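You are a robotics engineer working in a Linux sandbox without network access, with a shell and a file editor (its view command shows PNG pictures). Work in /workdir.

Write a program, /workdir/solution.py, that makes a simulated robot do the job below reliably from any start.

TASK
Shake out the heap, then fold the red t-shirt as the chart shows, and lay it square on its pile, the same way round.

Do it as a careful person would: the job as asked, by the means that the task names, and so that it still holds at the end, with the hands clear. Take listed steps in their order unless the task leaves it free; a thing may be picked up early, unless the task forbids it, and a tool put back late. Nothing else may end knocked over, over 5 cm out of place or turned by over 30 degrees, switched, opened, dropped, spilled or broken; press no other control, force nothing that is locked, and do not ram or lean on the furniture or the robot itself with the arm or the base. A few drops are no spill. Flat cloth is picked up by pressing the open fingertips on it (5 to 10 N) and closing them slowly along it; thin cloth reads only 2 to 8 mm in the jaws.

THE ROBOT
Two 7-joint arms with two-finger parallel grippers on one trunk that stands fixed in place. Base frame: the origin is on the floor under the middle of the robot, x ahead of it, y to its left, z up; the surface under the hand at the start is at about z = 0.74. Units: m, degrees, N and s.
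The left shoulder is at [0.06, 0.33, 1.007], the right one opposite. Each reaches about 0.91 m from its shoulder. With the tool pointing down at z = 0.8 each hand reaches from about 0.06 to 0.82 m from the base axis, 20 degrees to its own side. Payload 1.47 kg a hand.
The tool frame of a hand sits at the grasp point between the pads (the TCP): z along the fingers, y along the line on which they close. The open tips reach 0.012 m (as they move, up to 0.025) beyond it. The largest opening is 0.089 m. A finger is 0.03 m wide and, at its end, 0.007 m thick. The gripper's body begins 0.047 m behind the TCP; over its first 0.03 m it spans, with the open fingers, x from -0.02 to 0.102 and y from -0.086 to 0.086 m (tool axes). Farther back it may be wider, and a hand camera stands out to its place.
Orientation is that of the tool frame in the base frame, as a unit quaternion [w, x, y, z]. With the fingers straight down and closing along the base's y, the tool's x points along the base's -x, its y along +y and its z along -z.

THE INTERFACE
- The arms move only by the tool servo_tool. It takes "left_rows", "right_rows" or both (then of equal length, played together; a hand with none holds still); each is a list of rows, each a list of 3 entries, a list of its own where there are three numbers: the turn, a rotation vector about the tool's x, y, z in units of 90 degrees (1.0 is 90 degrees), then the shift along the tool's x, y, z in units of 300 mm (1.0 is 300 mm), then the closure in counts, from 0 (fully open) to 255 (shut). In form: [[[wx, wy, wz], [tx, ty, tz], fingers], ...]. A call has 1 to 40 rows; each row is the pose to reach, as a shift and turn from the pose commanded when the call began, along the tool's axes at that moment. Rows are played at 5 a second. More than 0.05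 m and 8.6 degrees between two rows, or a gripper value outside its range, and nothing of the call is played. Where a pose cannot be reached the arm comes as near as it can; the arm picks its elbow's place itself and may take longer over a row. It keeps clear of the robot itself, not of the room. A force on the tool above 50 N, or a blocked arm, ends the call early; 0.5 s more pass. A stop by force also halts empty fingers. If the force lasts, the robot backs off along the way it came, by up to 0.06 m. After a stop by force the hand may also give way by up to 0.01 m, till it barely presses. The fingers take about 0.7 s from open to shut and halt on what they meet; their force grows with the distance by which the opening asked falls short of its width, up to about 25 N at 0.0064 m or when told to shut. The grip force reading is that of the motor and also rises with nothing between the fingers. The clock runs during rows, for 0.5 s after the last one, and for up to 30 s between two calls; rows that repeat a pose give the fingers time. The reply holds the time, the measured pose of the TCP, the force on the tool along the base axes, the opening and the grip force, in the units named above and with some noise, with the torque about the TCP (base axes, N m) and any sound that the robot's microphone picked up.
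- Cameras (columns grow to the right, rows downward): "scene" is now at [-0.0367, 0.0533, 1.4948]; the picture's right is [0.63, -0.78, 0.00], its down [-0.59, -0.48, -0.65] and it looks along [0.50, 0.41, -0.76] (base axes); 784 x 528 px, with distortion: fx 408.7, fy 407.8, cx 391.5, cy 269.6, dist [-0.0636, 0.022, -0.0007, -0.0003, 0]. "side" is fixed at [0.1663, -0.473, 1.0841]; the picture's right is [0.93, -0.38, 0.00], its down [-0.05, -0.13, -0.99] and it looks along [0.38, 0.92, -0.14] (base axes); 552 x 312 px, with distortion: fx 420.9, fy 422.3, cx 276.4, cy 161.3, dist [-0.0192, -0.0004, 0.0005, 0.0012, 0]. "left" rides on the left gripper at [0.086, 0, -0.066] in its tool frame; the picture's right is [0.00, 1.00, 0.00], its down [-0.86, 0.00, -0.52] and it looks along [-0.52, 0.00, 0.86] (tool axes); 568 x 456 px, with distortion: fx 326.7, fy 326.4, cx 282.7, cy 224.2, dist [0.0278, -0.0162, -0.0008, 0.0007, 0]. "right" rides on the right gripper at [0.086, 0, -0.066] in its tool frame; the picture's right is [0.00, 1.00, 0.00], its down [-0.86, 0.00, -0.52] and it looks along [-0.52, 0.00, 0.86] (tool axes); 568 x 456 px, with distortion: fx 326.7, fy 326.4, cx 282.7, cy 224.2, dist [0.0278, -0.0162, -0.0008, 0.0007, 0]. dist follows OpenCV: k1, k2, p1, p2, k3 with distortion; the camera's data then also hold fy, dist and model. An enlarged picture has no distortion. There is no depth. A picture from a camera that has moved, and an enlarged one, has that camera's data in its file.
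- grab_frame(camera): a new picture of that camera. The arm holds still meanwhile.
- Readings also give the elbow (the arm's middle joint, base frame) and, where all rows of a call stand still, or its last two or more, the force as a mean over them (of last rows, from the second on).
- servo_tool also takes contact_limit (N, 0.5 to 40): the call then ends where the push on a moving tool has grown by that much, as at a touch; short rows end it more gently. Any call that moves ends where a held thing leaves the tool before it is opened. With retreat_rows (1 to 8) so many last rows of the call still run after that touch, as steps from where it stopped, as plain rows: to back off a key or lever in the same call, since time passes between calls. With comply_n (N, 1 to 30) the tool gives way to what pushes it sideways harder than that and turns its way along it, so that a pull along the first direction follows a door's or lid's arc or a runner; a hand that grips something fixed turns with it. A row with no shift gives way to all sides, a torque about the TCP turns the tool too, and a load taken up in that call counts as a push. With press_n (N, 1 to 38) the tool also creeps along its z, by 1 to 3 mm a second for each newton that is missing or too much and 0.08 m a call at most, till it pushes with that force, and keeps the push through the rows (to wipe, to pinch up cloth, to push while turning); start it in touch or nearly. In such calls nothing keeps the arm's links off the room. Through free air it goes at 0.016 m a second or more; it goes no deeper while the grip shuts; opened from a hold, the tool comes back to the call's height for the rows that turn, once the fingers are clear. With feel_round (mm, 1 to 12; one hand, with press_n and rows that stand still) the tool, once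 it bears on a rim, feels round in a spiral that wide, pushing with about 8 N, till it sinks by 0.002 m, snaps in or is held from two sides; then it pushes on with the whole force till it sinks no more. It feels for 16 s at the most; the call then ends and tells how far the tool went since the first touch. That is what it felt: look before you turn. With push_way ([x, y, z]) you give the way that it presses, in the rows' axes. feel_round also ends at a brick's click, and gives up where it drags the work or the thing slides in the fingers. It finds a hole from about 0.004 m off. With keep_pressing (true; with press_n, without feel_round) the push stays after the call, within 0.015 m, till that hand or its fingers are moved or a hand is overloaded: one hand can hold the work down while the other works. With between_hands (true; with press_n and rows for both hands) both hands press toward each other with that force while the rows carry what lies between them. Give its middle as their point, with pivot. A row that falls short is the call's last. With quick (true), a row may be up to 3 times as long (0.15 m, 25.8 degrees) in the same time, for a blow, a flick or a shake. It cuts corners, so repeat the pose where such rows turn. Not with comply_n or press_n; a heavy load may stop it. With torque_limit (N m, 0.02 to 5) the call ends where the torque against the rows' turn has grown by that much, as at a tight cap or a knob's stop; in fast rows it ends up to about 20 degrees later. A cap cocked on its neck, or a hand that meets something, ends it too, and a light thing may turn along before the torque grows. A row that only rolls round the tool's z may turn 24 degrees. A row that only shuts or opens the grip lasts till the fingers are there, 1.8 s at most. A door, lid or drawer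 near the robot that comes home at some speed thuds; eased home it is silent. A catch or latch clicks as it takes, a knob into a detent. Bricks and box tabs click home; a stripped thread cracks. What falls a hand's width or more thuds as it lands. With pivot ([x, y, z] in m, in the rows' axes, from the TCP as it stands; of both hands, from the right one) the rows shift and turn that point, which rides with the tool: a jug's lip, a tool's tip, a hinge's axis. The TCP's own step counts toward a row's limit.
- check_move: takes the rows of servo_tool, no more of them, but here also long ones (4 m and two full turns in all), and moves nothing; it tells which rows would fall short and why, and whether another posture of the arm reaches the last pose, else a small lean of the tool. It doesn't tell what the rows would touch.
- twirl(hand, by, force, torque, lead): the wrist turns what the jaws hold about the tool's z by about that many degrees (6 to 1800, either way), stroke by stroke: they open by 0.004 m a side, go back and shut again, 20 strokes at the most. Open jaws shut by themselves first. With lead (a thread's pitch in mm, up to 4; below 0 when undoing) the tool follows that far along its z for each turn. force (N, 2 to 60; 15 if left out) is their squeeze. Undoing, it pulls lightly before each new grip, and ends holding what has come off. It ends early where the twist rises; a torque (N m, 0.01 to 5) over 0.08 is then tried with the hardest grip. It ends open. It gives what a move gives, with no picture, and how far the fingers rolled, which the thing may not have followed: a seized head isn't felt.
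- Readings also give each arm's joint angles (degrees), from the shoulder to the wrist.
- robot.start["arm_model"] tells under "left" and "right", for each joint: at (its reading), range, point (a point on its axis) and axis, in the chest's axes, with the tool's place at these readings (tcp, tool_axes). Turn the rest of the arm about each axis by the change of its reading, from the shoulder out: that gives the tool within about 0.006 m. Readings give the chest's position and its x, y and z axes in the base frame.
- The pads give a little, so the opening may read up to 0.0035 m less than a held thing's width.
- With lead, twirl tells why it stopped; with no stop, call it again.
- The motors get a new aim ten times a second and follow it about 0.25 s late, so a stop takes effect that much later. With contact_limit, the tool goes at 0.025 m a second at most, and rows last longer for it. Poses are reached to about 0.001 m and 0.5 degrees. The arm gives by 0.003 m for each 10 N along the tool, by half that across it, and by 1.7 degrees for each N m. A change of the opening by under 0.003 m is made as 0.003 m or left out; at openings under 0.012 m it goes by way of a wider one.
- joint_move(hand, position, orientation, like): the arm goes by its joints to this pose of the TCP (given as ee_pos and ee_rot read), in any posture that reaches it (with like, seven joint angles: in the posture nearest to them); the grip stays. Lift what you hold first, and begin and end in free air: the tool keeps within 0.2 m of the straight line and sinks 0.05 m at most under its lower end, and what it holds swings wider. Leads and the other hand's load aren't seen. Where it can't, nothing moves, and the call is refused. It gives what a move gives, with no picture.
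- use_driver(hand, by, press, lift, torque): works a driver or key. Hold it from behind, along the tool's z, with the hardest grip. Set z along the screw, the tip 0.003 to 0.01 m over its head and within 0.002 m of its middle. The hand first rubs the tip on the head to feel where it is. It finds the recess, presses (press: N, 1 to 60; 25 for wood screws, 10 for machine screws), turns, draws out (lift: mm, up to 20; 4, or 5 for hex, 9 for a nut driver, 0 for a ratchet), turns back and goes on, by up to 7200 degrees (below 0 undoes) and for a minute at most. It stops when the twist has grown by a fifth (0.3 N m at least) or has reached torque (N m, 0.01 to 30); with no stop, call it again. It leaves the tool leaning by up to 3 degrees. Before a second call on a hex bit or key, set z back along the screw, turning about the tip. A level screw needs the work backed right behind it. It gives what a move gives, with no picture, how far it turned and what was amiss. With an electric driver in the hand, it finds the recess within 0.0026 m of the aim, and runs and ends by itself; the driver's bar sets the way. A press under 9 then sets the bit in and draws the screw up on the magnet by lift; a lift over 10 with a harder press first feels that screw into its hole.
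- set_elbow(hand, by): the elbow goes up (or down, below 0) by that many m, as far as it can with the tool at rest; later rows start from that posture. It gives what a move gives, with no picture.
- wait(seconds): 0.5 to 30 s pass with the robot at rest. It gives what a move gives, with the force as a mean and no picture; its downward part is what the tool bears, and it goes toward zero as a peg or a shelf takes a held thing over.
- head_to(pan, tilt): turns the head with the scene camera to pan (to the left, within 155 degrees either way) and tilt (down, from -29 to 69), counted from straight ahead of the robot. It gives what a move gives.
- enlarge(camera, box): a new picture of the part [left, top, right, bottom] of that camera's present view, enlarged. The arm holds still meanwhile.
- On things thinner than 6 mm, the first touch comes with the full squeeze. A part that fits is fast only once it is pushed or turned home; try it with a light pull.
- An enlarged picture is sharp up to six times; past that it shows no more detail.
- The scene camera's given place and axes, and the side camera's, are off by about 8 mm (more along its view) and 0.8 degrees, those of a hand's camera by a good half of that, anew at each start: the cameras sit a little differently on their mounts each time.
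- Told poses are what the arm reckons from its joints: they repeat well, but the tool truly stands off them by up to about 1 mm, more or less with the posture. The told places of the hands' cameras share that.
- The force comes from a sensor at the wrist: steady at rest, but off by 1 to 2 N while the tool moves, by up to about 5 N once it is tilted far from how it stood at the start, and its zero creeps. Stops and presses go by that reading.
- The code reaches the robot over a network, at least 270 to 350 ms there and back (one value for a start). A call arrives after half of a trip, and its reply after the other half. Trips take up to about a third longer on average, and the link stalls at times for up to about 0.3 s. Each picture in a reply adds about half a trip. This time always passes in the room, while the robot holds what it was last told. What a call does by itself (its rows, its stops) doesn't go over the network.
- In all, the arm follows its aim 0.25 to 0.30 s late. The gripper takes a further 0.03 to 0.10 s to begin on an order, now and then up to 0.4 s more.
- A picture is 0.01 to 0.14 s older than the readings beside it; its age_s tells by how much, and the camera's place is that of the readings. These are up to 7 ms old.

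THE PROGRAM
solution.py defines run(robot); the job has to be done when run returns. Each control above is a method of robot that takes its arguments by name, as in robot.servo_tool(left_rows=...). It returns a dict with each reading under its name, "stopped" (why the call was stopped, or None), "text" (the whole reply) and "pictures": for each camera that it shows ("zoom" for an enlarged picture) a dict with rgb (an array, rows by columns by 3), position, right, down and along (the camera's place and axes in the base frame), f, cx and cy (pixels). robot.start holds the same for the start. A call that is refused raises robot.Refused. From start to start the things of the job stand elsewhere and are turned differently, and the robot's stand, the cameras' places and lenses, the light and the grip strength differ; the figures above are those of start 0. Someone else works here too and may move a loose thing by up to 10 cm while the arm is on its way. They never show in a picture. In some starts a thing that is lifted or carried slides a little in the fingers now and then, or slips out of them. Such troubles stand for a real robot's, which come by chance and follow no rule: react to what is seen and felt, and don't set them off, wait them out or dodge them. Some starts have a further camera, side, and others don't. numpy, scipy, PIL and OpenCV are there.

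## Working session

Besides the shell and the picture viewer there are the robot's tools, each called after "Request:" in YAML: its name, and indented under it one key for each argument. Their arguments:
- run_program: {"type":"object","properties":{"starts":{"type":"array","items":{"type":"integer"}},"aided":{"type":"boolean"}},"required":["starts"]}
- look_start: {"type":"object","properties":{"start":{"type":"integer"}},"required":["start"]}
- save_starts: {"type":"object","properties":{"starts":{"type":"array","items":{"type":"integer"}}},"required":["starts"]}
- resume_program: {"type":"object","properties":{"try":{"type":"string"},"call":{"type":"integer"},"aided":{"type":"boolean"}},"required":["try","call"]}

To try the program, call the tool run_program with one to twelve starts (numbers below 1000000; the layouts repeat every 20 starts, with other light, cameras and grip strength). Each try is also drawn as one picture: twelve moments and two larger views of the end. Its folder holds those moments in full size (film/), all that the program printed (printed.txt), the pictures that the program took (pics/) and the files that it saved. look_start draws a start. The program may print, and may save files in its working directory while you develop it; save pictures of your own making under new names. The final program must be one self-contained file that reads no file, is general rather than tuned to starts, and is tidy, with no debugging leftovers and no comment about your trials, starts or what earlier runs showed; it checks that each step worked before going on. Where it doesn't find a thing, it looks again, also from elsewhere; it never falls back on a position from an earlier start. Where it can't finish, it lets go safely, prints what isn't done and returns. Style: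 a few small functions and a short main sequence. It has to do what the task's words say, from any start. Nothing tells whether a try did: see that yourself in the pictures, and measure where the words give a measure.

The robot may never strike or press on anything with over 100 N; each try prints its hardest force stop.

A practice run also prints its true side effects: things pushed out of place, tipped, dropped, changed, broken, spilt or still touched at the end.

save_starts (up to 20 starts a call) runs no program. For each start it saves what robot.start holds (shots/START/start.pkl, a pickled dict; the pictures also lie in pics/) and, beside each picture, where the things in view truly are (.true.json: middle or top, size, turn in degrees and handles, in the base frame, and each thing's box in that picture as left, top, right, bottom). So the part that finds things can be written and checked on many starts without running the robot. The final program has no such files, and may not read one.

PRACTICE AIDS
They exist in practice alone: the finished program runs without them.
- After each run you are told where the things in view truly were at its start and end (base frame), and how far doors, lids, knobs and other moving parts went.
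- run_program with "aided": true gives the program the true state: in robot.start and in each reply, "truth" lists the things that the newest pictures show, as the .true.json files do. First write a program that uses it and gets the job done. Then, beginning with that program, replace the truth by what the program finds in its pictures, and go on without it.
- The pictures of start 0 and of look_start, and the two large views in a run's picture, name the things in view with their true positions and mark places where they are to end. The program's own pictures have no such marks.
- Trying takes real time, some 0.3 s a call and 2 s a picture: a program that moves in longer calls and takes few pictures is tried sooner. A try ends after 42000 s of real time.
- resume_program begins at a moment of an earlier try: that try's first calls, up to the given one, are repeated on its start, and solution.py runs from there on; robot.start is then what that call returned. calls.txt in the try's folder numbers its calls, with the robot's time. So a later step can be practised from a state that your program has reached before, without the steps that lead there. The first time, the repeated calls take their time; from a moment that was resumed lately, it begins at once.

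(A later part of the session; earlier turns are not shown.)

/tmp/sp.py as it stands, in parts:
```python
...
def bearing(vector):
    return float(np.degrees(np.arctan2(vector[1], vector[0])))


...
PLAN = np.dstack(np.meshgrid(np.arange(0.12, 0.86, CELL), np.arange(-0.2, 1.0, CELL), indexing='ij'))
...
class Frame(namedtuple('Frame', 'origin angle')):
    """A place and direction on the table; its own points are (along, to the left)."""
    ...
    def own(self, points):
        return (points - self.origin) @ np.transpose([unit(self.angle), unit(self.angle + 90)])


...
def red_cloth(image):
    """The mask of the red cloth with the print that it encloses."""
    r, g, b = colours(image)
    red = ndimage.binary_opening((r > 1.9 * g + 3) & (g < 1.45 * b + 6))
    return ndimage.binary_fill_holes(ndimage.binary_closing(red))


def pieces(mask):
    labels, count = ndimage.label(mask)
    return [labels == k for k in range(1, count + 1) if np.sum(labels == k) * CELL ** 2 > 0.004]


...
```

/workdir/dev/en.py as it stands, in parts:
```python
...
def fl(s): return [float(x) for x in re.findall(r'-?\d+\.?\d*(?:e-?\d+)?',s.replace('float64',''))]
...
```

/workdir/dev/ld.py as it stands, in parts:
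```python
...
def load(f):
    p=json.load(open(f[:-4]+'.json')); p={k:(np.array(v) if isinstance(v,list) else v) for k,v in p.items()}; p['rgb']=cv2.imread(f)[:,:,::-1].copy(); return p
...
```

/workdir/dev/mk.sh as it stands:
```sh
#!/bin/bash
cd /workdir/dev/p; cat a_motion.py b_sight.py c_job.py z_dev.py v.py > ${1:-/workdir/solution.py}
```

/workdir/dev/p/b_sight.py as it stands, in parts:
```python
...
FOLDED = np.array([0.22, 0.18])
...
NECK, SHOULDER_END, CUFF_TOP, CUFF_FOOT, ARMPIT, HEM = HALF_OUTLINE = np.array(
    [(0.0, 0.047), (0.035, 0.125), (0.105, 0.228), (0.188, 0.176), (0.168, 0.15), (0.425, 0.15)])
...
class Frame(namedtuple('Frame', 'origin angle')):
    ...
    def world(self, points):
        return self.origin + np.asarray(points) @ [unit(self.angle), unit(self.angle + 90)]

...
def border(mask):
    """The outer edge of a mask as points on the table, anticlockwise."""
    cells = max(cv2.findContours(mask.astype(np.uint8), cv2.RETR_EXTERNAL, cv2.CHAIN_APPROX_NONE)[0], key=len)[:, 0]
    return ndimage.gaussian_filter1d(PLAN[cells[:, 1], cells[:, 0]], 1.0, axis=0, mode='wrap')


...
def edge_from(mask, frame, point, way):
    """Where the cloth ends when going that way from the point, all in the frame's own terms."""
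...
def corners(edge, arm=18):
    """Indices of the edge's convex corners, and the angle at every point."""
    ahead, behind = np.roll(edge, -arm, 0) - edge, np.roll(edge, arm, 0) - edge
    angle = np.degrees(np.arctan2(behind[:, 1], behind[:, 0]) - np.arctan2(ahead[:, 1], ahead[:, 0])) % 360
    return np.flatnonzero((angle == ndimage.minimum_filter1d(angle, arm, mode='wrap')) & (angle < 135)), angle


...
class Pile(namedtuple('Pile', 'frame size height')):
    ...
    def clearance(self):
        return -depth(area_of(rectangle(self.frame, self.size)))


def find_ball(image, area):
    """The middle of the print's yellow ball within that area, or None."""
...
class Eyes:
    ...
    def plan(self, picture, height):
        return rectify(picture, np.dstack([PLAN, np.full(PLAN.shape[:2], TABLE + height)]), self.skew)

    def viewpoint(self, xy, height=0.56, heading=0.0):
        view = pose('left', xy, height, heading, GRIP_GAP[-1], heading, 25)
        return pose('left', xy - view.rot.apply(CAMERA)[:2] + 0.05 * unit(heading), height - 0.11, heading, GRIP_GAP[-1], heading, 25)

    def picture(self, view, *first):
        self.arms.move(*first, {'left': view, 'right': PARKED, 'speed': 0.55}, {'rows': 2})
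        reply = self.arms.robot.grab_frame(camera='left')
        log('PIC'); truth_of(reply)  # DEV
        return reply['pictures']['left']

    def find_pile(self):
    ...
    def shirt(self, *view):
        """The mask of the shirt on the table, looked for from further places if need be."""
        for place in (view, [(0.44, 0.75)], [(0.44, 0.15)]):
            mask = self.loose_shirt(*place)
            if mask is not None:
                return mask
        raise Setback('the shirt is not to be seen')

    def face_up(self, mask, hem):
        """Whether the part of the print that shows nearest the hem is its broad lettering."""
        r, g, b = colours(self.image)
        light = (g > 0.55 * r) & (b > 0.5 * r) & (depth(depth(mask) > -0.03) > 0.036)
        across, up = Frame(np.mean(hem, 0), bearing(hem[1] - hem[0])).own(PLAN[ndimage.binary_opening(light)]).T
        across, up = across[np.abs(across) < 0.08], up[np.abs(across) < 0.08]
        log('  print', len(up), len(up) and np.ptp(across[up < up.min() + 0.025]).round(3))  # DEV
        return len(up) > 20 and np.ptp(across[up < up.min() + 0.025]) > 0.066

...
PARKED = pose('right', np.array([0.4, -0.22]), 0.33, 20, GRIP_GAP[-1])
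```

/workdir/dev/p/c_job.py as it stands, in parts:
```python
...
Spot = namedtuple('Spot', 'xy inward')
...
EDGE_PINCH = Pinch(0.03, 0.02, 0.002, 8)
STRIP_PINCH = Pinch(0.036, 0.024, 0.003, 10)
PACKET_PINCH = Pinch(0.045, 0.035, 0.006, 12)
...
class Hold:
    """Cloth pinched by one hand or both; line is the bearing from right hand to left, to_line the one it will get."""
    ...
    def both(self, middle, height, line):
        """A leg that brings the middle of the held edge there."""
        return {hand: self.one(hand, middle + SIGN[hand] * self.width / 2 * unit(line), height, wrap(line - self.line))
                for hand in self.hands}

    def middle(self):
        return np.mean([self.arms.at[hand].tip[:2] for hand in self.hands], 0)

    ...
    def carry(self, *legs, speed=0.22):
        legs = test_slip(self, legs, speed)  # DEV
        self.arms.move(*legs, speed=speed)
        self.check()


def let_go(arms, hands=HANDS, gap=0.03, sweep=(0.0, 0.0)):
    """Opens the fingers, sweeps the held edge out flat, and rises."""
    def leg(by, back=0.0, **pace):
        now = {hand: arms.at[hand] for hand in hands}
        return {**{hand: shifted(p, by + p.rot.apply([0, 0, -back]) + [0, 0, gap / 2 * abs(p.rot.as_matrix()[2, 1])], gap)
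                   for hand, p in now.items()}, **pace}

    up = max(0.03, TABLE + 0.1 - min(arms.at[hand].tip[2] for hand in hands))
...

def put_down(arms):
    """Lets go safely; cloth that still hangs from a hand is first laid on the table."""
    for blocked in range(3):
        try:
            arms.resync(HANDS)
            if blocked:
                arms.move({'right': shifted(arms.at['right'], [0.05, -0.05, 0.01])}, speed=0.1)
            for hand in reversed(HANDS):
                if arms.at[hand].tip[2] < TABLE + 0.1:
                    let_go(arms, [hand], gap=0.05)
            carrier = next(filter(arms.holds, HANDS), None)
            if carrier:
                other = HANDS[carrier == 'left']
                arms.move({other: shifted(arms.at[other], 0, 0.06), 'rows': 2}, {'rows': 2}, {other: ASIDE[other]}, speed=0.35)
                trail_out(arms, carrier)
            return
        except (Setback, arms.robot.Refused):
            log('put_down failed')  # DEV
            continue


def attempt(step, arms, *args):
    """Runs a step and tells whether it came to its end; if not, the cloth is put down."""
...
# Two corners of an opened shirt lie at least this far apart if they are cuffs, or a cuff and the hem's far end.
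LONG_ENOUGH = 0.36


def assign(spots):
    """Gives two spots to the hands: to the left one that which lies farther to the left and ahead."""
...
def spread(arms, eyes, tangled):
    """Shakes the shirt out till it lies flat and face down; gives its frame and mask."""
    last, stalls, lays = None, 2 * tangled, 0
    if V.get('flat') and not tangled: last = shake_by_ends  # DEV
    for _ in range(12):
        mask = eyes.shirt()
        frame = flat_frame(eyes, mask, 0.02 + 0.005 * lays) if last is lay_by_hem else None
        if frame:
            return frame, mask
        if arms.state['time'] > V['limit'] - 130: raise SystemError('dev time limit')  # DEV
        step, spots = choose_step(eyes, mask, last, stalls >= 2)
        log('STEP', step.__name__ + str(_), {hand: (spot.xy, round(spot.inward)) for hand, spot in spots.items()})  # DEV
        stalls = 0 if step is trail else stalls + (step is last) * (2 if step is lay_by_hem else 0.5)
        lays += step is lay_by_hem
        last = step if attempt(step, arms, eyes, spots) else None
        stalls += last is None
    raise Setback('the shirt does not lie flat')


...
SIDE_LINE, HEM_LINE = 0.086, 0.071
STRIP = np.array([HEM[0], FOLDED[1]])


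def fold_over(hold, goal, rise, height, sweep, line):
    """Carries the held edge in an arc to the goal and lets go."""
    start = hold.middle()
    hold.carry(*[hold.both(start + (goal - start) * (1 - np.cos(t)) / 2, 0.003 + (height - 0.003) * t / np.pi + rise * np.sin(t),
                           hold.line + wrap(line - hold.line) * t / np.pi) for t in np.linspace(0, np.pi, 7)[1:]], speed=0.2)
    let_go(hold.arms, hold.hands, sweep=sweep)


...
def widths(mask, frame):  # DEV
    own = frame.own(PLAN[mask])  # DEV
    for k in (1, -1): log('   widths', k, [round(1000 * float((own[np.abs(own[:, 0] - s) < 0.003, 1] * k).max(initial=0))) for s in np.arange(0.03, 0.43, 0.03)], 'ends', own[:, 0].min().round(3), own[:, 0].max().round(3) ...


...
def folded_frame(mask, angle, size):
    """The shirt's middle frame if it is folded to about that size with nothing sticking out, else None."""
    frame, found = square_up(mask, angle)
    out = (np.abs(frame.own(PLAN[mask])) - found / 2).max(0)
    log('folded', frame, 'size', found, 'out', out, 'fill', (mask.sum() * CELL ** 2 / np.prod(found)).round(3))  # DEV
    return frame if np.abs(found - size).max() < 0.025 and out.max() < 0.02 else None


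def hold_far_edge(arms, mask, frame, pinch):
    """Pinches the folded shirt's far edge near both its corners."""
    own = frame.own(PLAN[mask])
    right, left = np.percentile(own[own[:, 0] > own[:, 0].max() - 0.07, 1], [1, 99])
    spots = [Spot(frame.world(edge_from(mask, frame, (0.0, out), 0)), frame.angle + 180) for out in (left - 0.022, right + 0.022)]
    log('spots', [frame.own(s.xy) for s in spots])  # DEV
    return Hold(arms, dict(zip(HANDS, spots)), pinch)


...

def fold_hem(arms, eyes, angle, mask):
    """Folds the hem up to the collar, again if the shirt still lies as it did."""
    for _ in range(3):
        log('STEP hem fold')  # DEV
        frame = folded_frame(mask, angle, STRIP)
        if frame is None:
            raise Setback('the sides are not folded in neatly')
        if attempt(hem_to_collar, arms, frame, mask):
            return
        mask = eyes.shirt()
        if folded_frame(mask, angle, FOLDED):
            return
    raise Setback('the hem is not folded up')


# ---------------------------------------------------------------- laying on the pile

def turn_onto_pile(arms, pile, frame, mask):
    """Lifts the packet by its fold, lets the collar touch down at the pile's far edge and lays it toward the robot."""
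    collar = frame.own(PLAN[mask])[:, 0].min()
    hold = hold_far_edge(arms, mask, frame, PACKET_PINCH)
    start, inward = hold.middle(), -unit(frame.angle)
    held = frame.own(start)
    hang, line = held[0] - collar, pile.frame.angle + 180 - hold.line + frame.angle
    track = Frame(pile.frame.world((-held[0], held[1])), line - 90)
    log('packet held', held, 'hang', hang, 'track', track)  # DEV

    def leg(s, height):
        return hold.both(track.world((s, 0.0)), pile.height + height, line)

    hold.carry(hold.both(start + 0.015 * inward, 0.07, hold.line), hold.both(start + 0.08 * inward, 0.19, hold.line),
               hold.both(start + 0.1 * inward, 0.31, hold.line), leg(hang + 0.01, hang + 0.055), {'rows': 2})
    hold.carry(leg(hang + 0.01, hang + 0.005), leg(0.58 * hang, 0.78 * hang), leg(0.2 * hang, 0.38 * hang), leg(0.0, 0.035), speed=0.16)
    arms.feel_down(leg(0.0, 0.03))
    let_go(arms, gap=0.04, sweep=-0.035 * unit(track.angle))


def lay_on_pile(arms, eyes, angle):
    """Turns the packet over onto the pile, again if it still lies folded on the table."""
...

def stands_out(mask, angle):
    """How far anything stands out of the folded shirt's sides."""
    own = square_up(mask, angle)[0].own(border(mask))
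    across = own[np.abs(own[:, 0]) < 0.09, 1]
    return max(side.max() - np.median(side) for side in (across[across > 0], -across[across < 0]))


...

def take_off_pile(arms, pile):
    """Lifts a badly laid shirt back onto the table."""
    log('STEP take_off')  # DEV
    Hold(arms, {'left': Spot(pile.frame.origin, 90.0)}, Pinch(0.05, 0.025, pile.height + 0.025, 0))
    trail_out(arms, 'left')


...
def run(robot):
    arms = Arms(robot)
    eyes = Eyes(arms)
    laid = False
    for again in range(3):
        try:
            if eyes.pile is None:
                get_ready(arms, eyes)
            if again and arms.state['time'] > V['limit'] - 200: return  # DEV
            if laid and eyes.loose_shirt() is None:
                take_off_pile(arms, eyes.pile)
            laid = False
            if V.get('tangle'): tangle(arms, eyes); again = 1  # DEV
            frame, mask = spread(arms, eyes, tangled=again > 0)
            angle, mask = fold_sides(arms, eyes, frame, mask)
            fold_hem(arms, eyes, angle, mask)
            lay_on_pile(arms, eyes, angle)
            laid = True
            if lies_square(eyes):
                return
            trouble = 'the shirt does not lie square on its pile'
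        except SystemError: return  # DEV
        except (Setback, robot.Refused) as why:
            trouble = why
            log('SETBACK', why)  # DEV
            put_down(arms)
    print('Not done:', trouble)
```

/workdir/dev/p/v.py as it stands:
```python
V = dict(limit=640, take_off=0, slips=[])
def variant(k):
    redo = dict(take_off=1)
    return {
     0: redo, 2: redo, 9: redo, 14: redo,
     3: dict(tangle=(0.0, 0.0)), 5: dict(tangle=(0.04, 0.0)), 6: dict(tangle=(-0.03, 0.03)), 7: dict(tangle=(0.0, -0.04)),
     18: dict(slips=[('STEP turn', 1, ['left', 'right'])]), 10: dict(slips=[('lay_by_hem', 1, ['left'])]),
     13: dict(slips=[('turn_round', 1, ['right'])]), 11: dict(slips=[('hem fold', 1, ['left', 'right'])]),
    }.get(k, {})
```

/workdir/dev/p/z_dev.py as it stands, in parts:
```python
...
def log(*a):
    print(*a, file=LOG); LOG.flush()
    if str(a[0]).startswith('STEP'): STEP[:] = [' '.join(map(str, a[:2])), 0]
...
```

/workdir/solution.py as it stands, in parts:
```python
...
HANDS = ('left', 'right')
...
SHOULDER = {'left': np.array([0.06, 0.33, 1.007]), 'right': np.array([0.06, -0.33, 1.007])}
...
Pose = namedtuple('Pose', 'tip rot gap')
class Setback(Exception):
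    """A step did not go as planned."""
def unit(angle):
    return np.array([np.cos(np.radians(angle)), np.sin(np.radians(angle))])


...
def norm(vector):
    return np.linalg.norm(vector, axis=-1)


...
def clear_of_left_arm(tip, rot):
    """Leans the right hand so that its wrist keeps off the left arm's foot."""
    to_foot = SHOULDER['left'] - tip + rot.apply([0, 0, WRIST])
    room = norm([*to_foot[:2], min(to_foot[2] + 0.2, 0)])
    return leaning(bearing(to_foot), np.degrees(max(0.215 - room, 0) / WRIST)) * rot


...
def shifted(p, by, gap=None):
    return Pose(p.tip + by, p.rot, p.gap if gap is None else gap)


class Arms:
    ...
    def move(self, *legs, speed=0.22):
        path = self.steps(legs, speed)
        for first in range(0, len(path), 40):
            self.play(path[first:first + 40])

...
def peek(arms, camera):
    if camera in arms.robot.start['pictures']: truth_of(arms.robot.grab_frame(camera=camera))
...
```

```bash
cd /workdir; python3 dev/so2.py 015 016 017 2>&1 | tail -40
```

```text
015 60 [[6, 5], [6, 4]] truth corner out -27
015 61 [[8, 3], [8, 3]] truth corner out -43
015 62 [[7, 3], [9, 5]] truth corner out -31
015 63 [[8, 6], [8, 6]] truth corner out -35
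015 66 [[5, 3], [5, 2]] truth corner out -35
015 67 [[15, 7], [16, 8]] truth corner out 14
015 68 [[3, 4], [4, 4]] truth corner out -41
015 70 [[5, 5], [5, 5]] truth corner out -39
015 73 [[6, 4], [6, 4]] truth corner out -26
015 75 [[14, 7], [13, 7]] truth corner out 9
015 78 [[4, 4], [4, 4]] truth corner out -46
015 79 [[8, 5], [8, 5]] truth corner out -33
016 81 [[5, 5], [5, 5]] truth corner out -30
016 84 [[4, 4], [4, 4]] truth corner out -40
016 85 [[4, 3], [4, 3]] truth corner out -37
016 87 [[5, 3], [5, 3]] truth corner out -22
016 88 [[5, 4], [5, 4]] truth corner out -27
016 89 [[3, 3], [2, 3]] truth corner out -46
016 91 [[9, 4], [9, 4]] truth corner out -46
016 92 [[4, 2], [4, 2]] truth corner out -40
016 94 [[4, 3], [4, 3]] truth corner out -29
016 96 [[6, 4], [6, 5]] truth corner out -40
016 97 [[4, 5], [5, 5]] truth corner out -45
017 100 [[5, 5], [5, 5]] truth corner out -40
017 102 [[4, 4], [4, 4]] truth corner out -36
017 103 [[2, 2], [2, 2]] truth corner out -57
017 106 [[5, 3], [6, 3]] truth corner out -46
017 107 [[4, 4], [4, 4]] truth corner out -45
017 109 [[8, 3], [8, 3]] truth corner out -33
017 111 [[9, 6], [9, 6]] truth corner out 17
017 113 [[7, 3], [7, 3]] truth corner out -32
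017 114 [[4, 4], [4, 4]] truth corner out -27
017 114 [[5, 3], [6, 3]] truth corner out -44
```

```bash
cd /workdir; for s in 100 103 106; do echo == $s; grep -E "^STEP (shake|turn_r|lay|trail)|print|cuffs apart|hem misfit|^place|turned" runs/017_start$s/log.txt | sed 's/np.float64//g; s/array//g' | cut -c1-190 | tail -22; done; cat dev/sq.py
```

```text
== 100
  hem misfit 0.9 None
STEP shake_by_ends3 {'left': (([0.325, 0.646]), -43), 'right': (([0.536, 0.271]), 109)}
  hem misfit 0.46 (([0.342, 0.689]), ([0.301, 0.38 ]))
  cuffs apart 0.457
  print 0 0
STEP turn_round4 {'left': (([0.646, 0.719]), -114), 'right': (([0.55 , 0.273]), 72)}
  turned {'left': Spot(xy=([0.303, 0.462]), inward=-27.44154830362949), 'right': Spot(xy=([0.612, 0.259]), inward=93.57427902051737)}
  hem misfit 0.48 (([0.348, 0.683]), ([0.305, 0.376]))
  cuffs apart 0.406
STEP lay_by_hem5 {'left': (([0.347, 0.663]), -8), 'right': (([0.31 , 0.396]), -8)}
place Frame(origin=([0.235, 0.465]), angle=-16.0) frame Frame(origin=([0.236, 0.469]), angle=(-16.444486897307293)) lack body 0.016 sleeves 0.066 cover 0.918
  print 1153 0.091
  hem misfit 0.37 (([0.603, 0.204]), ([0.682, 0.505]))
  cuffs apart 0.394
  print 1153 0.091
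STEP turn_round6 {'left': (([0.368, 0.6  ]), -96), 'right': (([0.264, 0.22 ]), 62)}
  turned {'left': Spot(xy=([0.312, 0.458]), inward=-31.834016307524653), 'right': Spot(xy=([0.602, 0.248]), inward=95.84519147869321)}
  hem misfit 0.58 (([0.301, 0.618]), ([0.292, 0.312]))
  cuffs apart 0.437
STEP lay_by_hem7 {'left': (([0.302, 0.598]), -2), 'right': (([0.295, 0.332]), -2)}
place Frame(origin=([0.235, 0.465]), angle=-16.0) frame Frame(origin=([0.235, 0.433]), angle=(-11.018835289203256)) lack body 0.012 sleeves 0.046 cover 0.957
  print 0 0
== 103
STEP turn_round5 {'left': (([0.642, 0.692]), -105), 'right': (([0.56 , 0.276]), 86)}
  turned {'left': Spot(xy=([0.313, 0.468]), inward=-1.5775925397332592e-12), 'right': Spot(xy=([0.62, 0.27]), inward=113.41453821005413)}
  hem misfit 0.51 (([0.326, 0.628]), ([0.316, 0.317]))
  cuffs apart 0.426
STEP lay_by_hem6 {'left': (([0.327, 0.608]), -2), 'right': (([0.319, 0.337]), -2)}
place Frame(origin=([0.235, 0.45 ]), angle=-16.0) frame Frame(origin=([0.24 , 0.448]), angle=(-16.02107278770823)) lack body 0.012 sleeves 0.025 cover 0.968
  print 1276 0.092
  hem misfit 0.27 (([0.602, 0.188]), ([0.687, 0.478]))
  cuffs apart 0.432
  print 1276 0.092
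STEP turn_round7 {'left': (([0.374, 0.621]), -84), 'right': (([0.276, 0.201]), 66)}
  turned {'left': Spot(xy=([0.309, 0.454]), inward=-16.76107648899676), 'right': Spot(xy=([0.618, 0.277]), inward=113.42544566621909)}
  hem misfit 0.56 (([0.31 , 0.666]), ([0.278, 0.358]))
  cuffs apart 0.414
STEP lay_by_hem8 {'left': (([0.31 , 0.646]), -6), 'right': (([0.282, 0.378]), -6)}
place Frame(origin=([0.235, 0.45 ]), angle=-16.0) frame Frame(origin=([0.239, 0.437]), angle=(-13.831377914113116)) lack body 0.037 sleeves 0.037 cover 0.928
  hem misfit 0.36 (([0.608, 0.187]), ([0.689, 0.484]))
  cuffs apart 0.419
  print 0 0
STEP lay_by_hem9 {'left': (([0.682, 0.465]), 165), 'right': (([0.611, 0.207]), 165)}
place Frame(origin=([0.235, 0.45 ]), angle=-16.0) frame Frame(origin=([0.234, 0.423]), angle=(-11.636415066844078)) lack body 0.014 sleeves 0.034 cover 0.949
  print 0 0
== 106
  hem misfit 0.9 None
STEP shake_by_ends4 {'left': (([0.379, 0.674]), -50), 'right': (([0.57 , 0.277]), 106)}
  hem misfit 0.5 (([0.358, 0.674]), ([0.328, 0.361]))
  cuffs apart 0.432
  print 0 0
STEP turn_round5 {'left': (([0.644, 0.706]), -99), 'right': (([0.562, 0.282]), 80)}
  turned {'left': Spot(xy=([0.31 , 0.438]), inward=-48.82525030708101), 'right': Spot(xy=([0.626, 0.266]), inward=128.909357091547)}
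  hem misfit 0.49 (([0.348, 0.659]), ([0.307, 0.352]))
  cuffs apart 0.417
STEP lay_by_hem6 {'left': (([0.347, 0.639]), -8), 'right': (([0.311, 0.372]), -8)}
place Frame(origin=([0.235, 0.485]), angle=-16.0) frame Frame(origin=([0.248, 0.498]), angle=(-16.581276175340395)) lack body 0.007 sleeves 0.035 cover 0.959
  print 1123 0.09
  hem misfit 0.42 (([0.604, 0.221]), ([0.691, 0.516]))
  cuffs apart 0.422
  print 1123 0.09
STEP turn_round7 {'left': (([0.388, 0.683]), -82), 'right': (([0.258, 0.282]), 53)}
  turned {'left': Spot(xy=([0.304, 0.464]), inward=-14.888453520606697), 'right': Spot(xy=([0.618, 0.265]), inward=116.55405740045795)}
  hem misfit 0.52 (([0.31 , 0.691]), ([0.287, 0.388]))
  cuffs apart 0.452
STEP lay_by_hem8 {'left': (([0.311, 0.671]), -4), 'right': (([0.29 , 0.408]), -4)}
place Frame(origin=([0.235, 0.485]), angle=-16.0) frame Frame(origin=([0.252, 0.472]), angle=(-15.176595298369982)) lack body 0.006 sleeves 0.018 cover 0.982
  print 0 0
"""sq.py run starts first [cols] [width]: the picture before each spreading step from the given STEP mark on, with the spots held and the true corners."""
import sys; sys.path.insert(0,'/workdir/dev')
from en import *
run,ss,first=sys.argv[1:4]; cols=int(sys.argv[4]) if len(sys.argv)>4 else 6; w=int(sys.argv[5]) if len(sys.argv)>5 else 310; box=(0.17,0.8,0.14,0.82); ims=[];labs=[]
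px=lambda p:(int((box[3]-p[1])*1000),int((box[1]-p[0])*1000))
for s in ss.split(','):
    d=f'runs/{run}_start{s}'; pics=sorted(glob.glob(d+'/pics/*_left.png'))[1:]; on=False; cur=None; tr=None; n0=len(ims)
    def add(lab,spots=()):
        im=tv(cur,box)
        if tr is not None:
            for k,(q,c) in enumerate(zip(tr,[(0,255,0)]*2+[(255,0,0)]*2+[(0,255,255)])): cv2.circle(im,px(q),9,c,3)
        for h,q in spots: cv2.drawMarker(im,px(q),(0,0,0),cv2.MARKER_TILTED_CROSS,26,3)
        ims.append(im); labs.append(s+' '+lab)
    for l in open(d+'/log.txt'):
        if l.startswith('PIC') and pics: cur=pics.pop(0)
        m=re.match(r'\s+truth (\[\[.*?\]\]) neck (\[.*?\])',l)
        if m: tr=np.array(eval(m[1])+[eval(m[2])])
        if first in l: on=True
        if on and re.match(r'STEP (shake|trail|turn_round|lay_by)',l):
            add(l.split()[1].replace('shake_by_ends','E').replace('lay_by_hem','H').replace('turn_round','R'),[(h,fl(q)) for h,q in re.findall(r"'(\w+)': \(array\((\[.*?\])",l)])
    add('last')
    while (len(ims)-n0)%cols and len(ss.split(','))>1: ims.append(ims[-1]*0); labs.append('')
mont(ims,'/workdir/dev/m1.png',cols,w,labs)
```

```bash
cd /workdir; python3 dev/sq.py 017 100,103,106 "STEP shake_by_ends3" 7 270
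```

```text
(no output)
```

View /workdir/dev/m1.png

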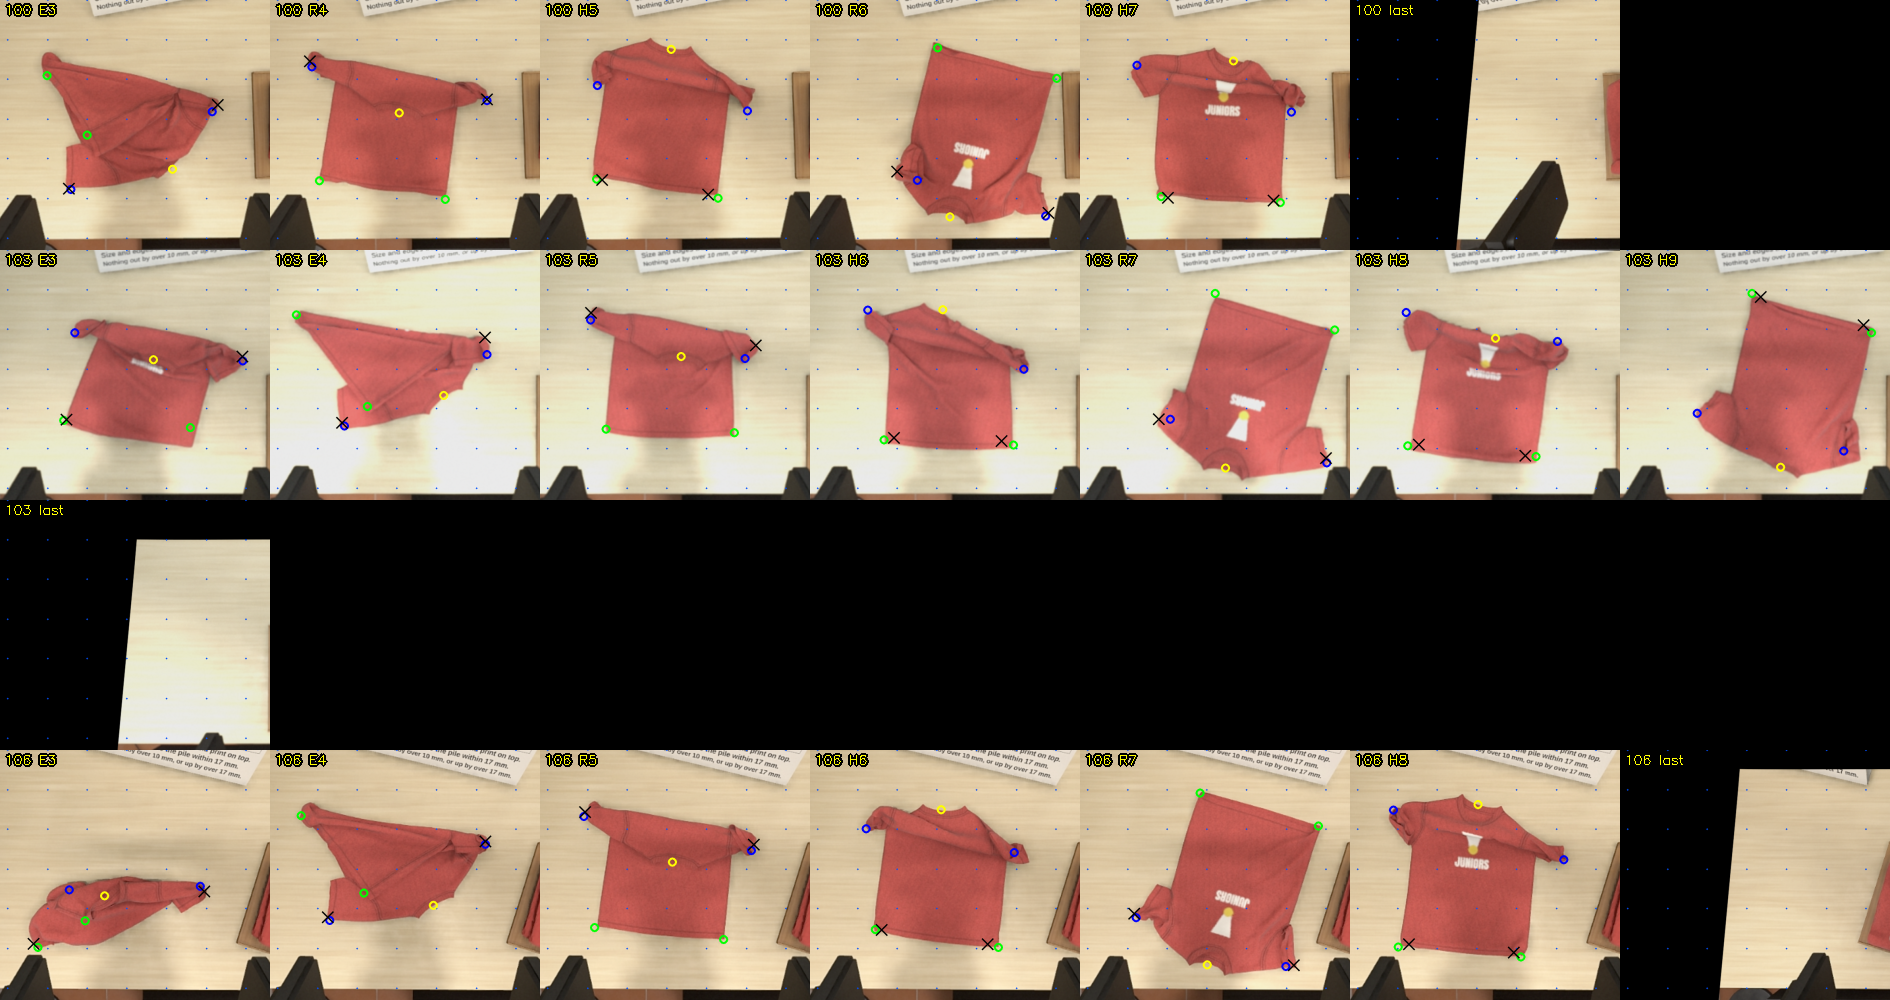

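```bash
cd /workdir; cat > dev/pr.py <<'E'
import sys; sys.path.insert(0,'/workdir/dev')
from en import *
for run in sys.argv[1:]:
  for d in sorted(glob.glob(f'runs/{run}_start*'),key=lambda d:int(d.split('start')[1])):
    L=open(d+'/log.txt').read().split('\n'); pics=sorted(glob.glob(d+'/pics/*_left.png'))[1:]; out=[]; last=''; hem=None; pr=None
    for l in L:
        if l.startswith('PIC') and pics: cur=pics.pop(0); hem=pr=None
        if 'hem misfit' in l and 'None' not in l: hem=np.array(fl(l)[1:]).reshape(2,2)
        if l.startswith('  print'): pr=l.split()[1:]
        if re.match('STEP (shake|trail|turn_round|lay_by)',l):
            st=l.split()[1]
            if hem is not None and last.startswith('shake') and st[:2] in('tu','la'):
                m=red_cloth(top(load(cur),0.005,(0,0))); m=max(pieces(m),key=np.sum); own=Frame(hem.mean(0),bearing(hem[1]-hem[0])).own(PLAN[m])
                out.append(f"{st[:4]} print {pr} len {own[np.abs(own[:,0])<0.06,1].max():.3f}")
            last=st
        if l.startswith('place'): out.append('P')
        if l.startswith('STEP side 1'): out.append('OK')
    print(run,d.split('start')[1],' ; '.join(out))
E
python3 dev/pr.py 015 016 017 | tr -d "'" | cut -c1-200
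```

```text
015 60 lay_ print [632, 0.094] len 0.286 ; P ; OK
015 61 lay_ print [581, 0.092] len 0.296 ; P ; OK
015 62 lay_ print [632, 0.093] len 0.274 ; P ; OK
015 63 turn print [403, 0.05] len 0.272 ; P ; OK
015 66 turn print [243, 0.051] len 0.277 ; P ; OK
015 67 lay_ print [621, 0.091] len 0.278 ; P ; OK
015 68 turn print [259, 0.051] len 0.260 ; P ; OK
015 70 turn print [79, 0.051] len 0.285 ; P ; OK
015 73 turn print [152, 0.053] len 0.282 ; P ; OK
015 75 turn print [463, 0.052] len 0.278 ; P ; OK
015 78 lay_ print [594, 0.092] len 0.278 ; P ; OK
015 79 turn print [129, 0.052] len 0.284 ; P ; OK
016 81 lay_ print [587, 0.091] len 0.292 ; P ; OK
016 84 turn print [162, 0.052] len 0.280 ; P ; OK
016 85 lay_ print [655, 0.092] len 0.295 ; P ; OK
016 87 lay_ print [609, 0.09] len 0.279 ; P ; OK ; turn print [5, 0.004] len 0.285
016 88 turn print [185, 0.053] len 0.271 ; P ; OK ; lay_ print [0, 0] len 0.386 ; P ; P
016 89 lay_ print [578, 0.089] len 0.273 ; P ; OK ; turn print [0, 0] len 0.296
016 91 lay_ print [646, 0.094] len 0.293 ; P ; OK ; turn print [190, 0.054] len 0.294
016 92 turn print [237, 0.05] len 0.251 ; P ; OK
016 94 lay_ print [625, 0.091] len 0.283 ; P ; OK ; turn print [0, 0] len 0.288
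016 96 lay_ print [639, 0.094] len 0.284 ; P ; OK ; lay_ print [0, 0] len 0.282 ; P ; P
016 97 turn print [0, 0] len 0.260 ; turn print [322, 0.055] len 0.273 ; P ; OK
016 98 lay_ print [562, 0.087] len 0.283 ; P ; OK
017 100 lay_ print [614, 0.092] len 0.292 ; P ; OK ; turn print [0, 0] len 0.306 ; P ; P ; OK
017 102 lay_ print [574, 0.091] len 0.274 ; P ; OK ; turn print [0, 0] len 0.304
017 103 turn print [0, 0] len 0.279 ; P ; P ; P ; OK
017 105 
017 106 turn print [0, 0] len 0.291 ; P ; P ; OK
017 107 turn print [0, 0] len 0.286 ; P ; OK
017 109 lay_ print [559, 0.089] len 0.275 ; P ; OK ; turn print [0, 0] len 0.301
017 110 turn print [376, 0.051] len 0.267 ; lay_ print [356, 0.087] len 0.262 ; P ; turn print [0, 0] len 0.299
017 111 lay_ print [634, 0.094] len 0.286 ; P ; OK ; turn print [0, 0] len 0.314 ; P ; OK
017 113 turn print [0, 0] len 0.287 ; lay_ print [681, 0.091] len 0.294 ; P ; OK
017 114 lay_ print [591, 0.091] len 0.279 ; P ; OK ; lay_ print [427, 0.089] len 0.316 ; P ; OK
017 118 lay_ print [583, 0.091] len 0.287 ; P ; OK ; lay_ print [776, 0.087] len 0.319 ; P ; OK
```

```bash
cd /workdir; cp -r dev/p dev/old/p8; python3 - <<'E'
import re
def sub(f,a,b):
    s=open(f).read(); assert s.count(a)==1,(f,a,s.count(a)); open(f,'w').write(s.replace(a,b))
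B='dev/p/b_sight.py'; C='dev/p/c_job.py'
sub(B,"""    def picture(self, view, *first):
        self.arms.move(*first, {'left': view, 'right': PARKED, 'speed': 0.55}, {'rows': 2})""",
"""    def picture(self, view):
        aside = shifted(PARKED, [0, min(view.tip[1] - 0.06, 0), 0])
        self.arms.move({'left': view, 'right': aside, 'speed': 0.55}, {'rows': 2})""")
sub(B,"""    def face_up(self""","""    def top_of_pile(self, side):
        \"\"\"The mask of the shirt on the pile as seen from over its middle (0) or one of its sides (1, -1).\"\"\"
        view = self.viewpoint(self.pile.frame.world((0.0, 0.11 * side)), 0.55)
        self.image = self.plan(self.picture(view), self.pile.height + 0.025)
        on_pile = self.pile.clearance() < 0
        return max(pieces(red_cloth(self.image)), key=lambda piece: np.sum(piece & on_pile), default=on_pile)

    def face_up(self""")
sub(C,"""    def leg(by, back=0.0, **pace):
        now = {hand: arms.at[hand] for hand in hands}
        return {**{hand: shifted(p, by + p.rot.apply([0, 0, -back]) + [0, 0, gap / 2 * abs(p.rot.as_matrix()[2, 1])], gap)
                   for hand, p in now.items()}, **pace}
""","""    def opened(hand, by, back):
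        tip, rot = arms.at[hand][:2]
        tip = tip + by + rot.apply([0, 0, -back]) + [0, 0, gap / 2 * abs(rot.as_matrix()[2, 1])]
        return Pose(tip, clear_of_left_arm(tip, rot) if hand == 'right' else rot, gap)

    def leg(by, back=0.0, **pace):
        return {**{hand: opened(hand, by, back) for hand in hands}, **pace}
""")
sub(C,"    for _ in range(12):\n        mask = eyes.shirt()","    while arms.state['time'] < PATIENCE:\n        mask = eyes.shirt()")
sub(C,"step.__name__ + str(_),","step.__name__ + str(int(arms.state['time'])),")
sub(C,"LONG_ENOUGH = 0.36\n","LONG_ENOUGH = 0.36\n# Seconds after which spreading is given up.\nPATIENCE = 1400\n")
s=open(C).read(); a=s.index("def hold_far_edge"); b=s.index("# ---------------------------------------------------------------- laying on the pile")
s=s[:a]+'''def far_corners(mask, frame):
    """Spots on the folded shirt's far edge, near both its corners."""
    own = frame.own(PLAN[mask])
    right, left = np.percentile(own[own[:, 0] > own[:, 0].max() - 0.07, 1], [1, 99])
    return {hand: Spot(frame.world(edge_from(mask, frame, (0.0, out), 0)), frame.angle + 180)
            for hand, out in zip(HANDS, (left - 0.022, right + 0.022))}


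def draw_nearer(arms, frame, mask):
    """Draws the hem a little toward the right hand, whose arm would else have to lie on the pile."""
    hem, way = frame.own(PLAN[mask])[:, 0].max(), unit(frame.angle - 90)
    hold = Hold(arms, {'left': Spot(frame.world(edge_from(mask, frame, (hem - 0.03, 0.0), -90)), frame.angle + 90)}, EDGE_PINCH)
    hold.carry(hold.both(hold.middle() + 0.035 * way, 0.007, hold.line), speed=0.08)
    let_go(arms, hold.hands, sweep=(EDGE_PINCH.depth + 0.003) * way)


def hem_to_collar(arms, frame, mask):
    collar = frame.own(PLAN[mask])[:, 0].min()
    if V.get('single'):  # DEV
        hold = Hold(arms, {'left': Spot(np.mean([s.xy for s in far_corners(mask, frame).values()], 0), frame.angle + 180)}, STRIP_PINCH)  # DEV
        goal = frame.world((collar + 0.036 + STRIP_PINCH.depth, frame.own(hold.middle())[1]))  # DEV
        return fold_over(hold, goal, 0.14, 0.018, -0.02 * unit(frame.angle), hold.line)  # DEV
    hold = Hold(arms, far_corners(mask, frame), STRIP_PINCH)
    goal = frame.world((collar + 0.036 + STRIP_PINCH.depth, frame.own(hold.middle())[1]))
    hold.splay = 22.0
    fold_over(hold, goal, 0.14, 0.018, -0.02 * unit(frame.angle), 2 * frame.angle + 180 - hold.line)


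def fold_hem(arms, eyes, angle, mask):
    """Folds the hem up to the collar, again if the shirt still lies as it did; gives the way it lies."""
    for _ in range(5):
        frame = folded_frame(mask, angle, STRIP)
        if frame is None:
            raise Setback('the sides are not folded in neatly')
        angle, reach = frame.angle, norm(far_corners(mask, frame)['right'].xy - SHOULDER['right'][:2])
        log('STEP hem fold', reach.round(3)); widths(mask, Frame(frame.world((-0.212, 0)), angle))  # DEV
        if V.pop('drag', 0): reach = 1  # DEV
        if V.get('single'): reach = 0  # DEV
        if reach > FARTHEST:
            attempt(draw_nearer, arms, frame, mask)
        elif attempt(hem_to_collar, arms, frame, mask):
            return angle
        mask = eyes.shirt()
        if folded_frame(mask, angle, FOLDED):
            return angle
    raise Setback('the hem is not folded up')


'''+s[b:]
a=s.index("def stands_out"); b=s.index("def take_off_pile")
s=s[:a]+'''def stands_out(eyes, side):
    """How far anything stands out of that side of the shirt on the pile."""
    up, out = (eyes.pile.frame.own(border(eyes.top_of_pile(side))) * [1, side]).T
    out = out[(np.abs(up) < 0.09) & (out > 0)]
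    log('  side', side, 'max', out.max().round(3), 'median', np.median(out).round(3))  # DEV
    return out.max() - max(np.median(out), eyes.pile.size[1] / 2)


def lies_square(eyes):
    """Whether a neat shirt lies on top of the pile, print up, the same way round and true to its edges."""
    log('STEP end')  # DEV
    pile, mask = eyes.pile, eyes.top_of_pile(0)
    edges = np.percentile(pile.frame.own(PLAN[mask]), [0.3, 99.7], axis=0)
    ball = find_ball(eyes.image, mask)
    log('on pile', 'edges', edges.ravel(), 'ball', ball is not None and pile.frame.own(ball))  # DEV
    for camera in ('scene', 'side'): peek(eyes.arms, camera)  # DEV
    if V['take_off']: V['take_off'] -= 1; return False  # DEV
    return (ball is not None and pile.frame.own(ball)[0] < 0 and np.abs(np.abs(edges) - pile.size / 2).max() < 0.023
            and max(stands_out(eyes, 1), stands_out(eyes, -1)) < 0.015)


'''+s[b:]
open(C,'w').write(s)
sub(C,"hold = hold_far_edge(arms, mask, frame, PACKET_PINCH)","hold = Hold(arms, far_corners(mask, frame), PACKET_PINCH)")
sub(C,"STRIP = np.array([HEM[0], FOLDED[1]])\n","STRIP = np.array([HEM[0], FOLDED[1]])\n# How far from its shoulder the right hand can pinch with its wrist still well above the pile.\nFARTHEST = 0.866\n")
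sub(C,"            fold_hem(arms, eyes, angle, mask)\n            lay_on_pile(arms, eyes, angle)","            angle = fold_hem(arms, eyes, angle, mask)\n            lay_on_pile(arms, eyes, angle)")
sub(C,"                take_off_pile(arms, eyes.pile)\n            laid = False","                take_off_pile(arms, eyes.pile)\n                laid = False\n                eyes.find_pile()\n            laid = False")
sub(C,"            put_down(arms)\n    print(","            put_down(arms)\n        if arms.state['time'] > PATIENCE / 2:\n            break\n    print(")
open('dev/p/v.py','w').write('''V = dict(limit=420, take_off=0, slips=[])
def variant(k):
    return dict(single=1) if k in (1, 5, 9, 14, 16) else dict(drag=1)
''')
E
dev/mk.sh; sed -n '/^def run/,/^import time/p' solution.py; grep -n "picture(" solution.py | head; sed -n 150,220p dev/mock.py | cut -c1-220
```

```text
def run(robot):
    arms = Arms(robot)
    eyes = Eyes(arms)
    laid = False
    for again in range(3):
        try:
            if eyes.pile is None:
                get_ready(arms, eyes)
            if again and arms.state['time'] > V['limit'] - 200: return  # DEV
            if laid and eyes.loose_shirt() is None:
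                take_off_pile(arms, eyes.pile)
                laid = False
                eyes.find_pile()
            laid = False
            if V.get('tangle'): tangle(arms, eyes); again = 1  # DEV
            frame, mask = spread(arms, eyes, tangled=again > 0)
            angle, mask = fold_sides(arms, eyes, frame, mask)
            angle = fold_hem(arms, eyes, angle, mask)
            lay_on_pile(arms, eyes, angle)
            laid = True
            if lies_square(eyes):
                return
            trouble = 'the shirt does not lie square on its pile'
        except SystemError: return  # DEV
        except (Setback, robot.Refused) as why:
            trouble = why
            log('SETBACK', why)  # DEV
            put_down(arms)
        if arms.state['time'] > PATIENCE / 2:
            break
    print('Not done:', trouble)

import time as _time
367:    def picture(self, view):
376:            first = self.picture(self.viewpoint(np.array(xy), 0.62))
383:        pictures = [first] + [self.picture(self.viewpoint(middle, 0.55, radial('left', middle) + turn)) for turn in (-50, 80)]
397:        self.image = self.plan(self.picture(self.viewpoint(np.array(xy), height)), level)
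414:        self.image = self.plan(self.picture(view), self.pile.height + 0.025)
            if all(np.allclose(t[i][0],t[i+1][0],atol=1e-5) for t in tr.values()): n=max(n,int(max(abs(t[i+1][2]-s.g[h])*(s.held[h] is None or t[i+1][2]<s.g[h]) for h,t in tr.items())/3.6))
            for k in range(1,n+1):
                for h,t in tr.items():
                    a,b=t[i],t[i+1]; aim[h]=(a[0]+(b[0]-a[0])*k/n,a[1]+(b[1]-a[1])*k/n); s.gc[h]=a[2]+(b[2]-a[2])*k/n
                if press_n:
                    for h,t in tr.items():
                        if t[i+1][2]<=t[i][2]: creep[h]+=np.clip((s.low(h)-0.0005-0.0012*s.stack(h))*2,-0.02,0.02)*0.01
                        aim[h]=(aim[h][0]+aim[h][1][:,2]*creep[h],aim[h][1])
                s.tick(aim)
                if contact_limit and any(s.low(h)<0.003+0.0015*s.stack(h)-contact_limit/2000 for h in tr): stop='contact'; break
                if any(had[h] and s.held[h] is None and s.gc[h]>250 for h in H): stop='the held thing left the tool'; break
            if stop: break
        for h,t in tr.items(): s.cmd[h]=s.pose(h) if stop else aim[h]
        s.idle(0.5); r=s.reply(stop); s.idle(0.18); return r
    def stack(s,h):
        p,R=s.pose(h); L=(s.c.X-p)@R; return max(0,s.layers(np.nonzero((np.abs(L[:,0])<0.019)&(np.abs(L[:,1])<opn(s.g[h])/2+0.01)&(np.abs(L[:,2])<0.06))[0])-2)
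    def joint_move(s,hand,position,orientation,like=None):
        o=orientation; R=Rot.from_quat([o[1],o[2],o[3],o[0]]).as_matrix(); q,e=ik(hand,np.array(position),R,like if like is not None else s.q[hand],300)
        if e>0.002: raise Refused('joint_move short')
        s.q[hand]=q; s.cmd[hand]=(np.array(position),R); s.cur[hand]=[np.r_[position,R.ravel()]]*2; s.t+=3; s.idle(0.8); return s.reply()
    def head_to(s,pan,tilt): s.head=[pan,tilt]; s.idle(1.3); return s.reply()
    def wait(s,seconds): s.idle(seconds+0.35); return s.reply()
    def camera(s,k):
        p={a:b for a,b in s.pics0[k].items() if a!='rgb'}; p['dist']=np.zeros(5); p['fy']=p['f']
        if k in H:
            P,R=s.pose(k); p.update(position=P+R@[0.086,0,-0.066],right=R@[0,1,0],down=R@[-0.8555,0,-0.5179],along=R@[-0.5179,0,0.8555])
        if k=='scene':
            R=Rot.from_euler('ZY',s.head,degrees=True).as_matrix(); p.update(along=R[:,0],right=-R[:,1],down=-R[:,2])
        return p,s.pics0[k]['rgb'].shape[:2]
    def draw(s,o,A,f,cx,cy,hh,ww,hide=None):
        zb=np.zeros((hh,ww),'f'); out=np.zeros((hh,ww,4),'f')
        def put(V,T,at):
            d=(V-o)@A; z=np.where(d[:,2]>0.01,1/np.maximum(d[:,2],0.01),-1); RAST(v4(np.c_[f*d[:,0]*z+cx,f*d[:,1]*z+cy,z]),f32(at),i32(T),len(T),zb,out,ww,hh)
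        c=s.c; X=c.X; N=np.cross(X[c.T[:,1]]-X[c.T[:,0]],X[c.T[:,2]]-X[c.T[:,0]]); N/=np.linalg.norm(N,axis=1)[:,None]+1e-12
        at=np.zeros((len(c.T),3,4)); at[...,:2]=c.P[c.T][...,:2]; at[...,2]=(0.55+0.45*np.abs(N@[-0.3,-0.1,0.95]))[:,None]; at[...,3]=1+c.side[:,None]; put(X,c.T,at)
        for j,(b,R,hs,*_) in enumerate(s.pb):
            at=np.zeros((12,3,4)); at[...,:2]=(BOXV*hs)[BOXT][...,:2]-[0,hs[1]]; at[...,2]=np.r_[1,1,1,1,[0.6]*8][:,None]; at[...,3]=1 if hs[0]<0.1 else 3; put(b+(BOXV*hs)@R.T,BOXT,at)
        for h in H:
            P,R=s.pose(h)
            for b,R,hs in s.fingers(h)+([(P+R@[0,0,-0.13],R,np.array([0.03,0.05,0.085]))] if h!=hide else []): put(b+(BOXV*hs)@R.T,BOXT,np.tile([0,0,1,4.],(12,3,1)))
        u,v=np.meshgrid(np.arange(ww),np.arange(hh)); d=np.stack([(u-cx)/f,(v-cy)/f,np.ones((hh,ww))],-1)@A.T; G=o+d*((0.74-o[2])/np.minimum(d[...,2:],-1e-3))
        im=np.where(((G[...,0]>0.19)&(G[...,0]<1)&(G[...,1]>-0.1)&(G[...,1]<1.2))[...,None],np.array([205,172,122.])*(1+0.03*np.sin(G[...,:1]*700+np.sin(G[...,1:2]*40)*3)),[150,88,52.])
        k=np.round(out[...,3]).astype(int); m=(k==1)|(k==2)
        im[m]=TEX[k[m]-1,np.clip((10-out[...,1][m]*1000).astype(int),0,449),np.clip((out[...,0][m]*1000+240).astype(int),0,479)]*out[...,2][m][:,None]; im[k==3]=(150,105,60); im[k==4]=(25,22,20)
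        D=np.where(k>0,(o+d/np.maximum(zb,1e-3)[...,None])[...,2],0.74).astype('f'); D[k==4]=0.74
        im*=np.clip(1-45*(cv2.GaussianBlur(D,(0,0),2.5)-D),0.55,1.04)[...,None]
        return np.clip(cv2.GaussianBlur(im,(0,0),0.6)+s.rng.normal(0,1.5,im.shape),0,255).astype(np.uint8)
    def render(s,k):
        p,(hh,ww)=s.camera(k); dp,dR=s.cerr[k]; A=np.stack([p['right'],p['down'],p['along']],1)
        p['rgb']=s.draw(p['position']+A@dp,A@dR,p['f'],p['cx'],p['cy'],hh,ww,k); return p
    def view(s,o=(-0.15,-0.1,1.25),t=(0.44,0.38,0.85),f=330,hh=240,ww=300):
        a=np.array(t)-o; a/=np.linalg.norm(a); r=np.cross(a,[0,0,1]); r/=np.linalg.norm(r)
        im=s.draw(np.array(o),np.stack([r,np.cross(a,r),a],1),f,ww/2,hh/2,hh,ww)[:,:,::-1].copy(); cv2.putText(im,'%.1f'%s.t,(2,12),0,0.4,(255,255,255),1); return im
    def above(s,xy=(0.45,0.45),span=0.66,n=330):
        return s.draw(np.array([*xy,5.74]),np.array([[0,-1,0],[-1,0,0],[0,0,-1.]]),n/span*5,n/2,n/2,n,n)[:,:,::-1].copy()
    def grab_frame(s,camera):
        p=s.render(camera); s.idle(0.45); s.n+=1
        if camera=='left': s.shots.append(s.above((0.45,0.38),0.8,320)); np.save(f'state{len(s.shots):02d}.npy',s.c.X)
        cv2.imwrite(f'{s.n:03d}_{camera}.png',p['rgb'][:,:,::-1]); return {'pictures':{camera:p},'truth':s.truth(),'stopped':None,'text':''}
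    shots=None
    def score(s):
        t=max(s.pile,key=lambda t:t['centre'][2]); R=rz(t['yaw']); L=(s.c.X-t['centre'])@R; lo,hi=L.min(0),L.max(0); nk=L[s.c.vid(0,-.014)]; pr=s.c.vid(0,-0.12)
        return dict(edges_mm=np.round(np.r_[-lo[:2],hi[:2]]*1000-[94.5,114.5]*2).tolist(),top=round(float(s.c.X[:,2].max()),3),neck=nk[:2].round(3).tolist(),chest_z=round(float(s.c.X[pr,2]),3),maxf=round(s.maxf),t=round(
def trial(i,seed=0,turn=0,prog='/workdir/solution.py',film=False,**kw):
    from mont import mont
    d=f'/tmp/m/{i}_{seed}_{turn}'; os.system(f'rm -rf {d}'); os.makedirs(d); os.chdir(d); m=Mock(i,seed,turn,**kw); m.shots=[]; m.filming=film; t=time.time()
    try: runpy.run_path(prog)['run'](m)
    finally:
        m.shots.append(m.above((0.45,0.38),0.8,320)); mont(m.shots,d+'/all.png',6,260); np.save('end.npy',m.c.X)
        if film: mont(m.film,d+'/film.png',8,200,['']*len(m.film))
        print('trial',i,seed,turn,m.score(),'real',round(time.time()-t))
```

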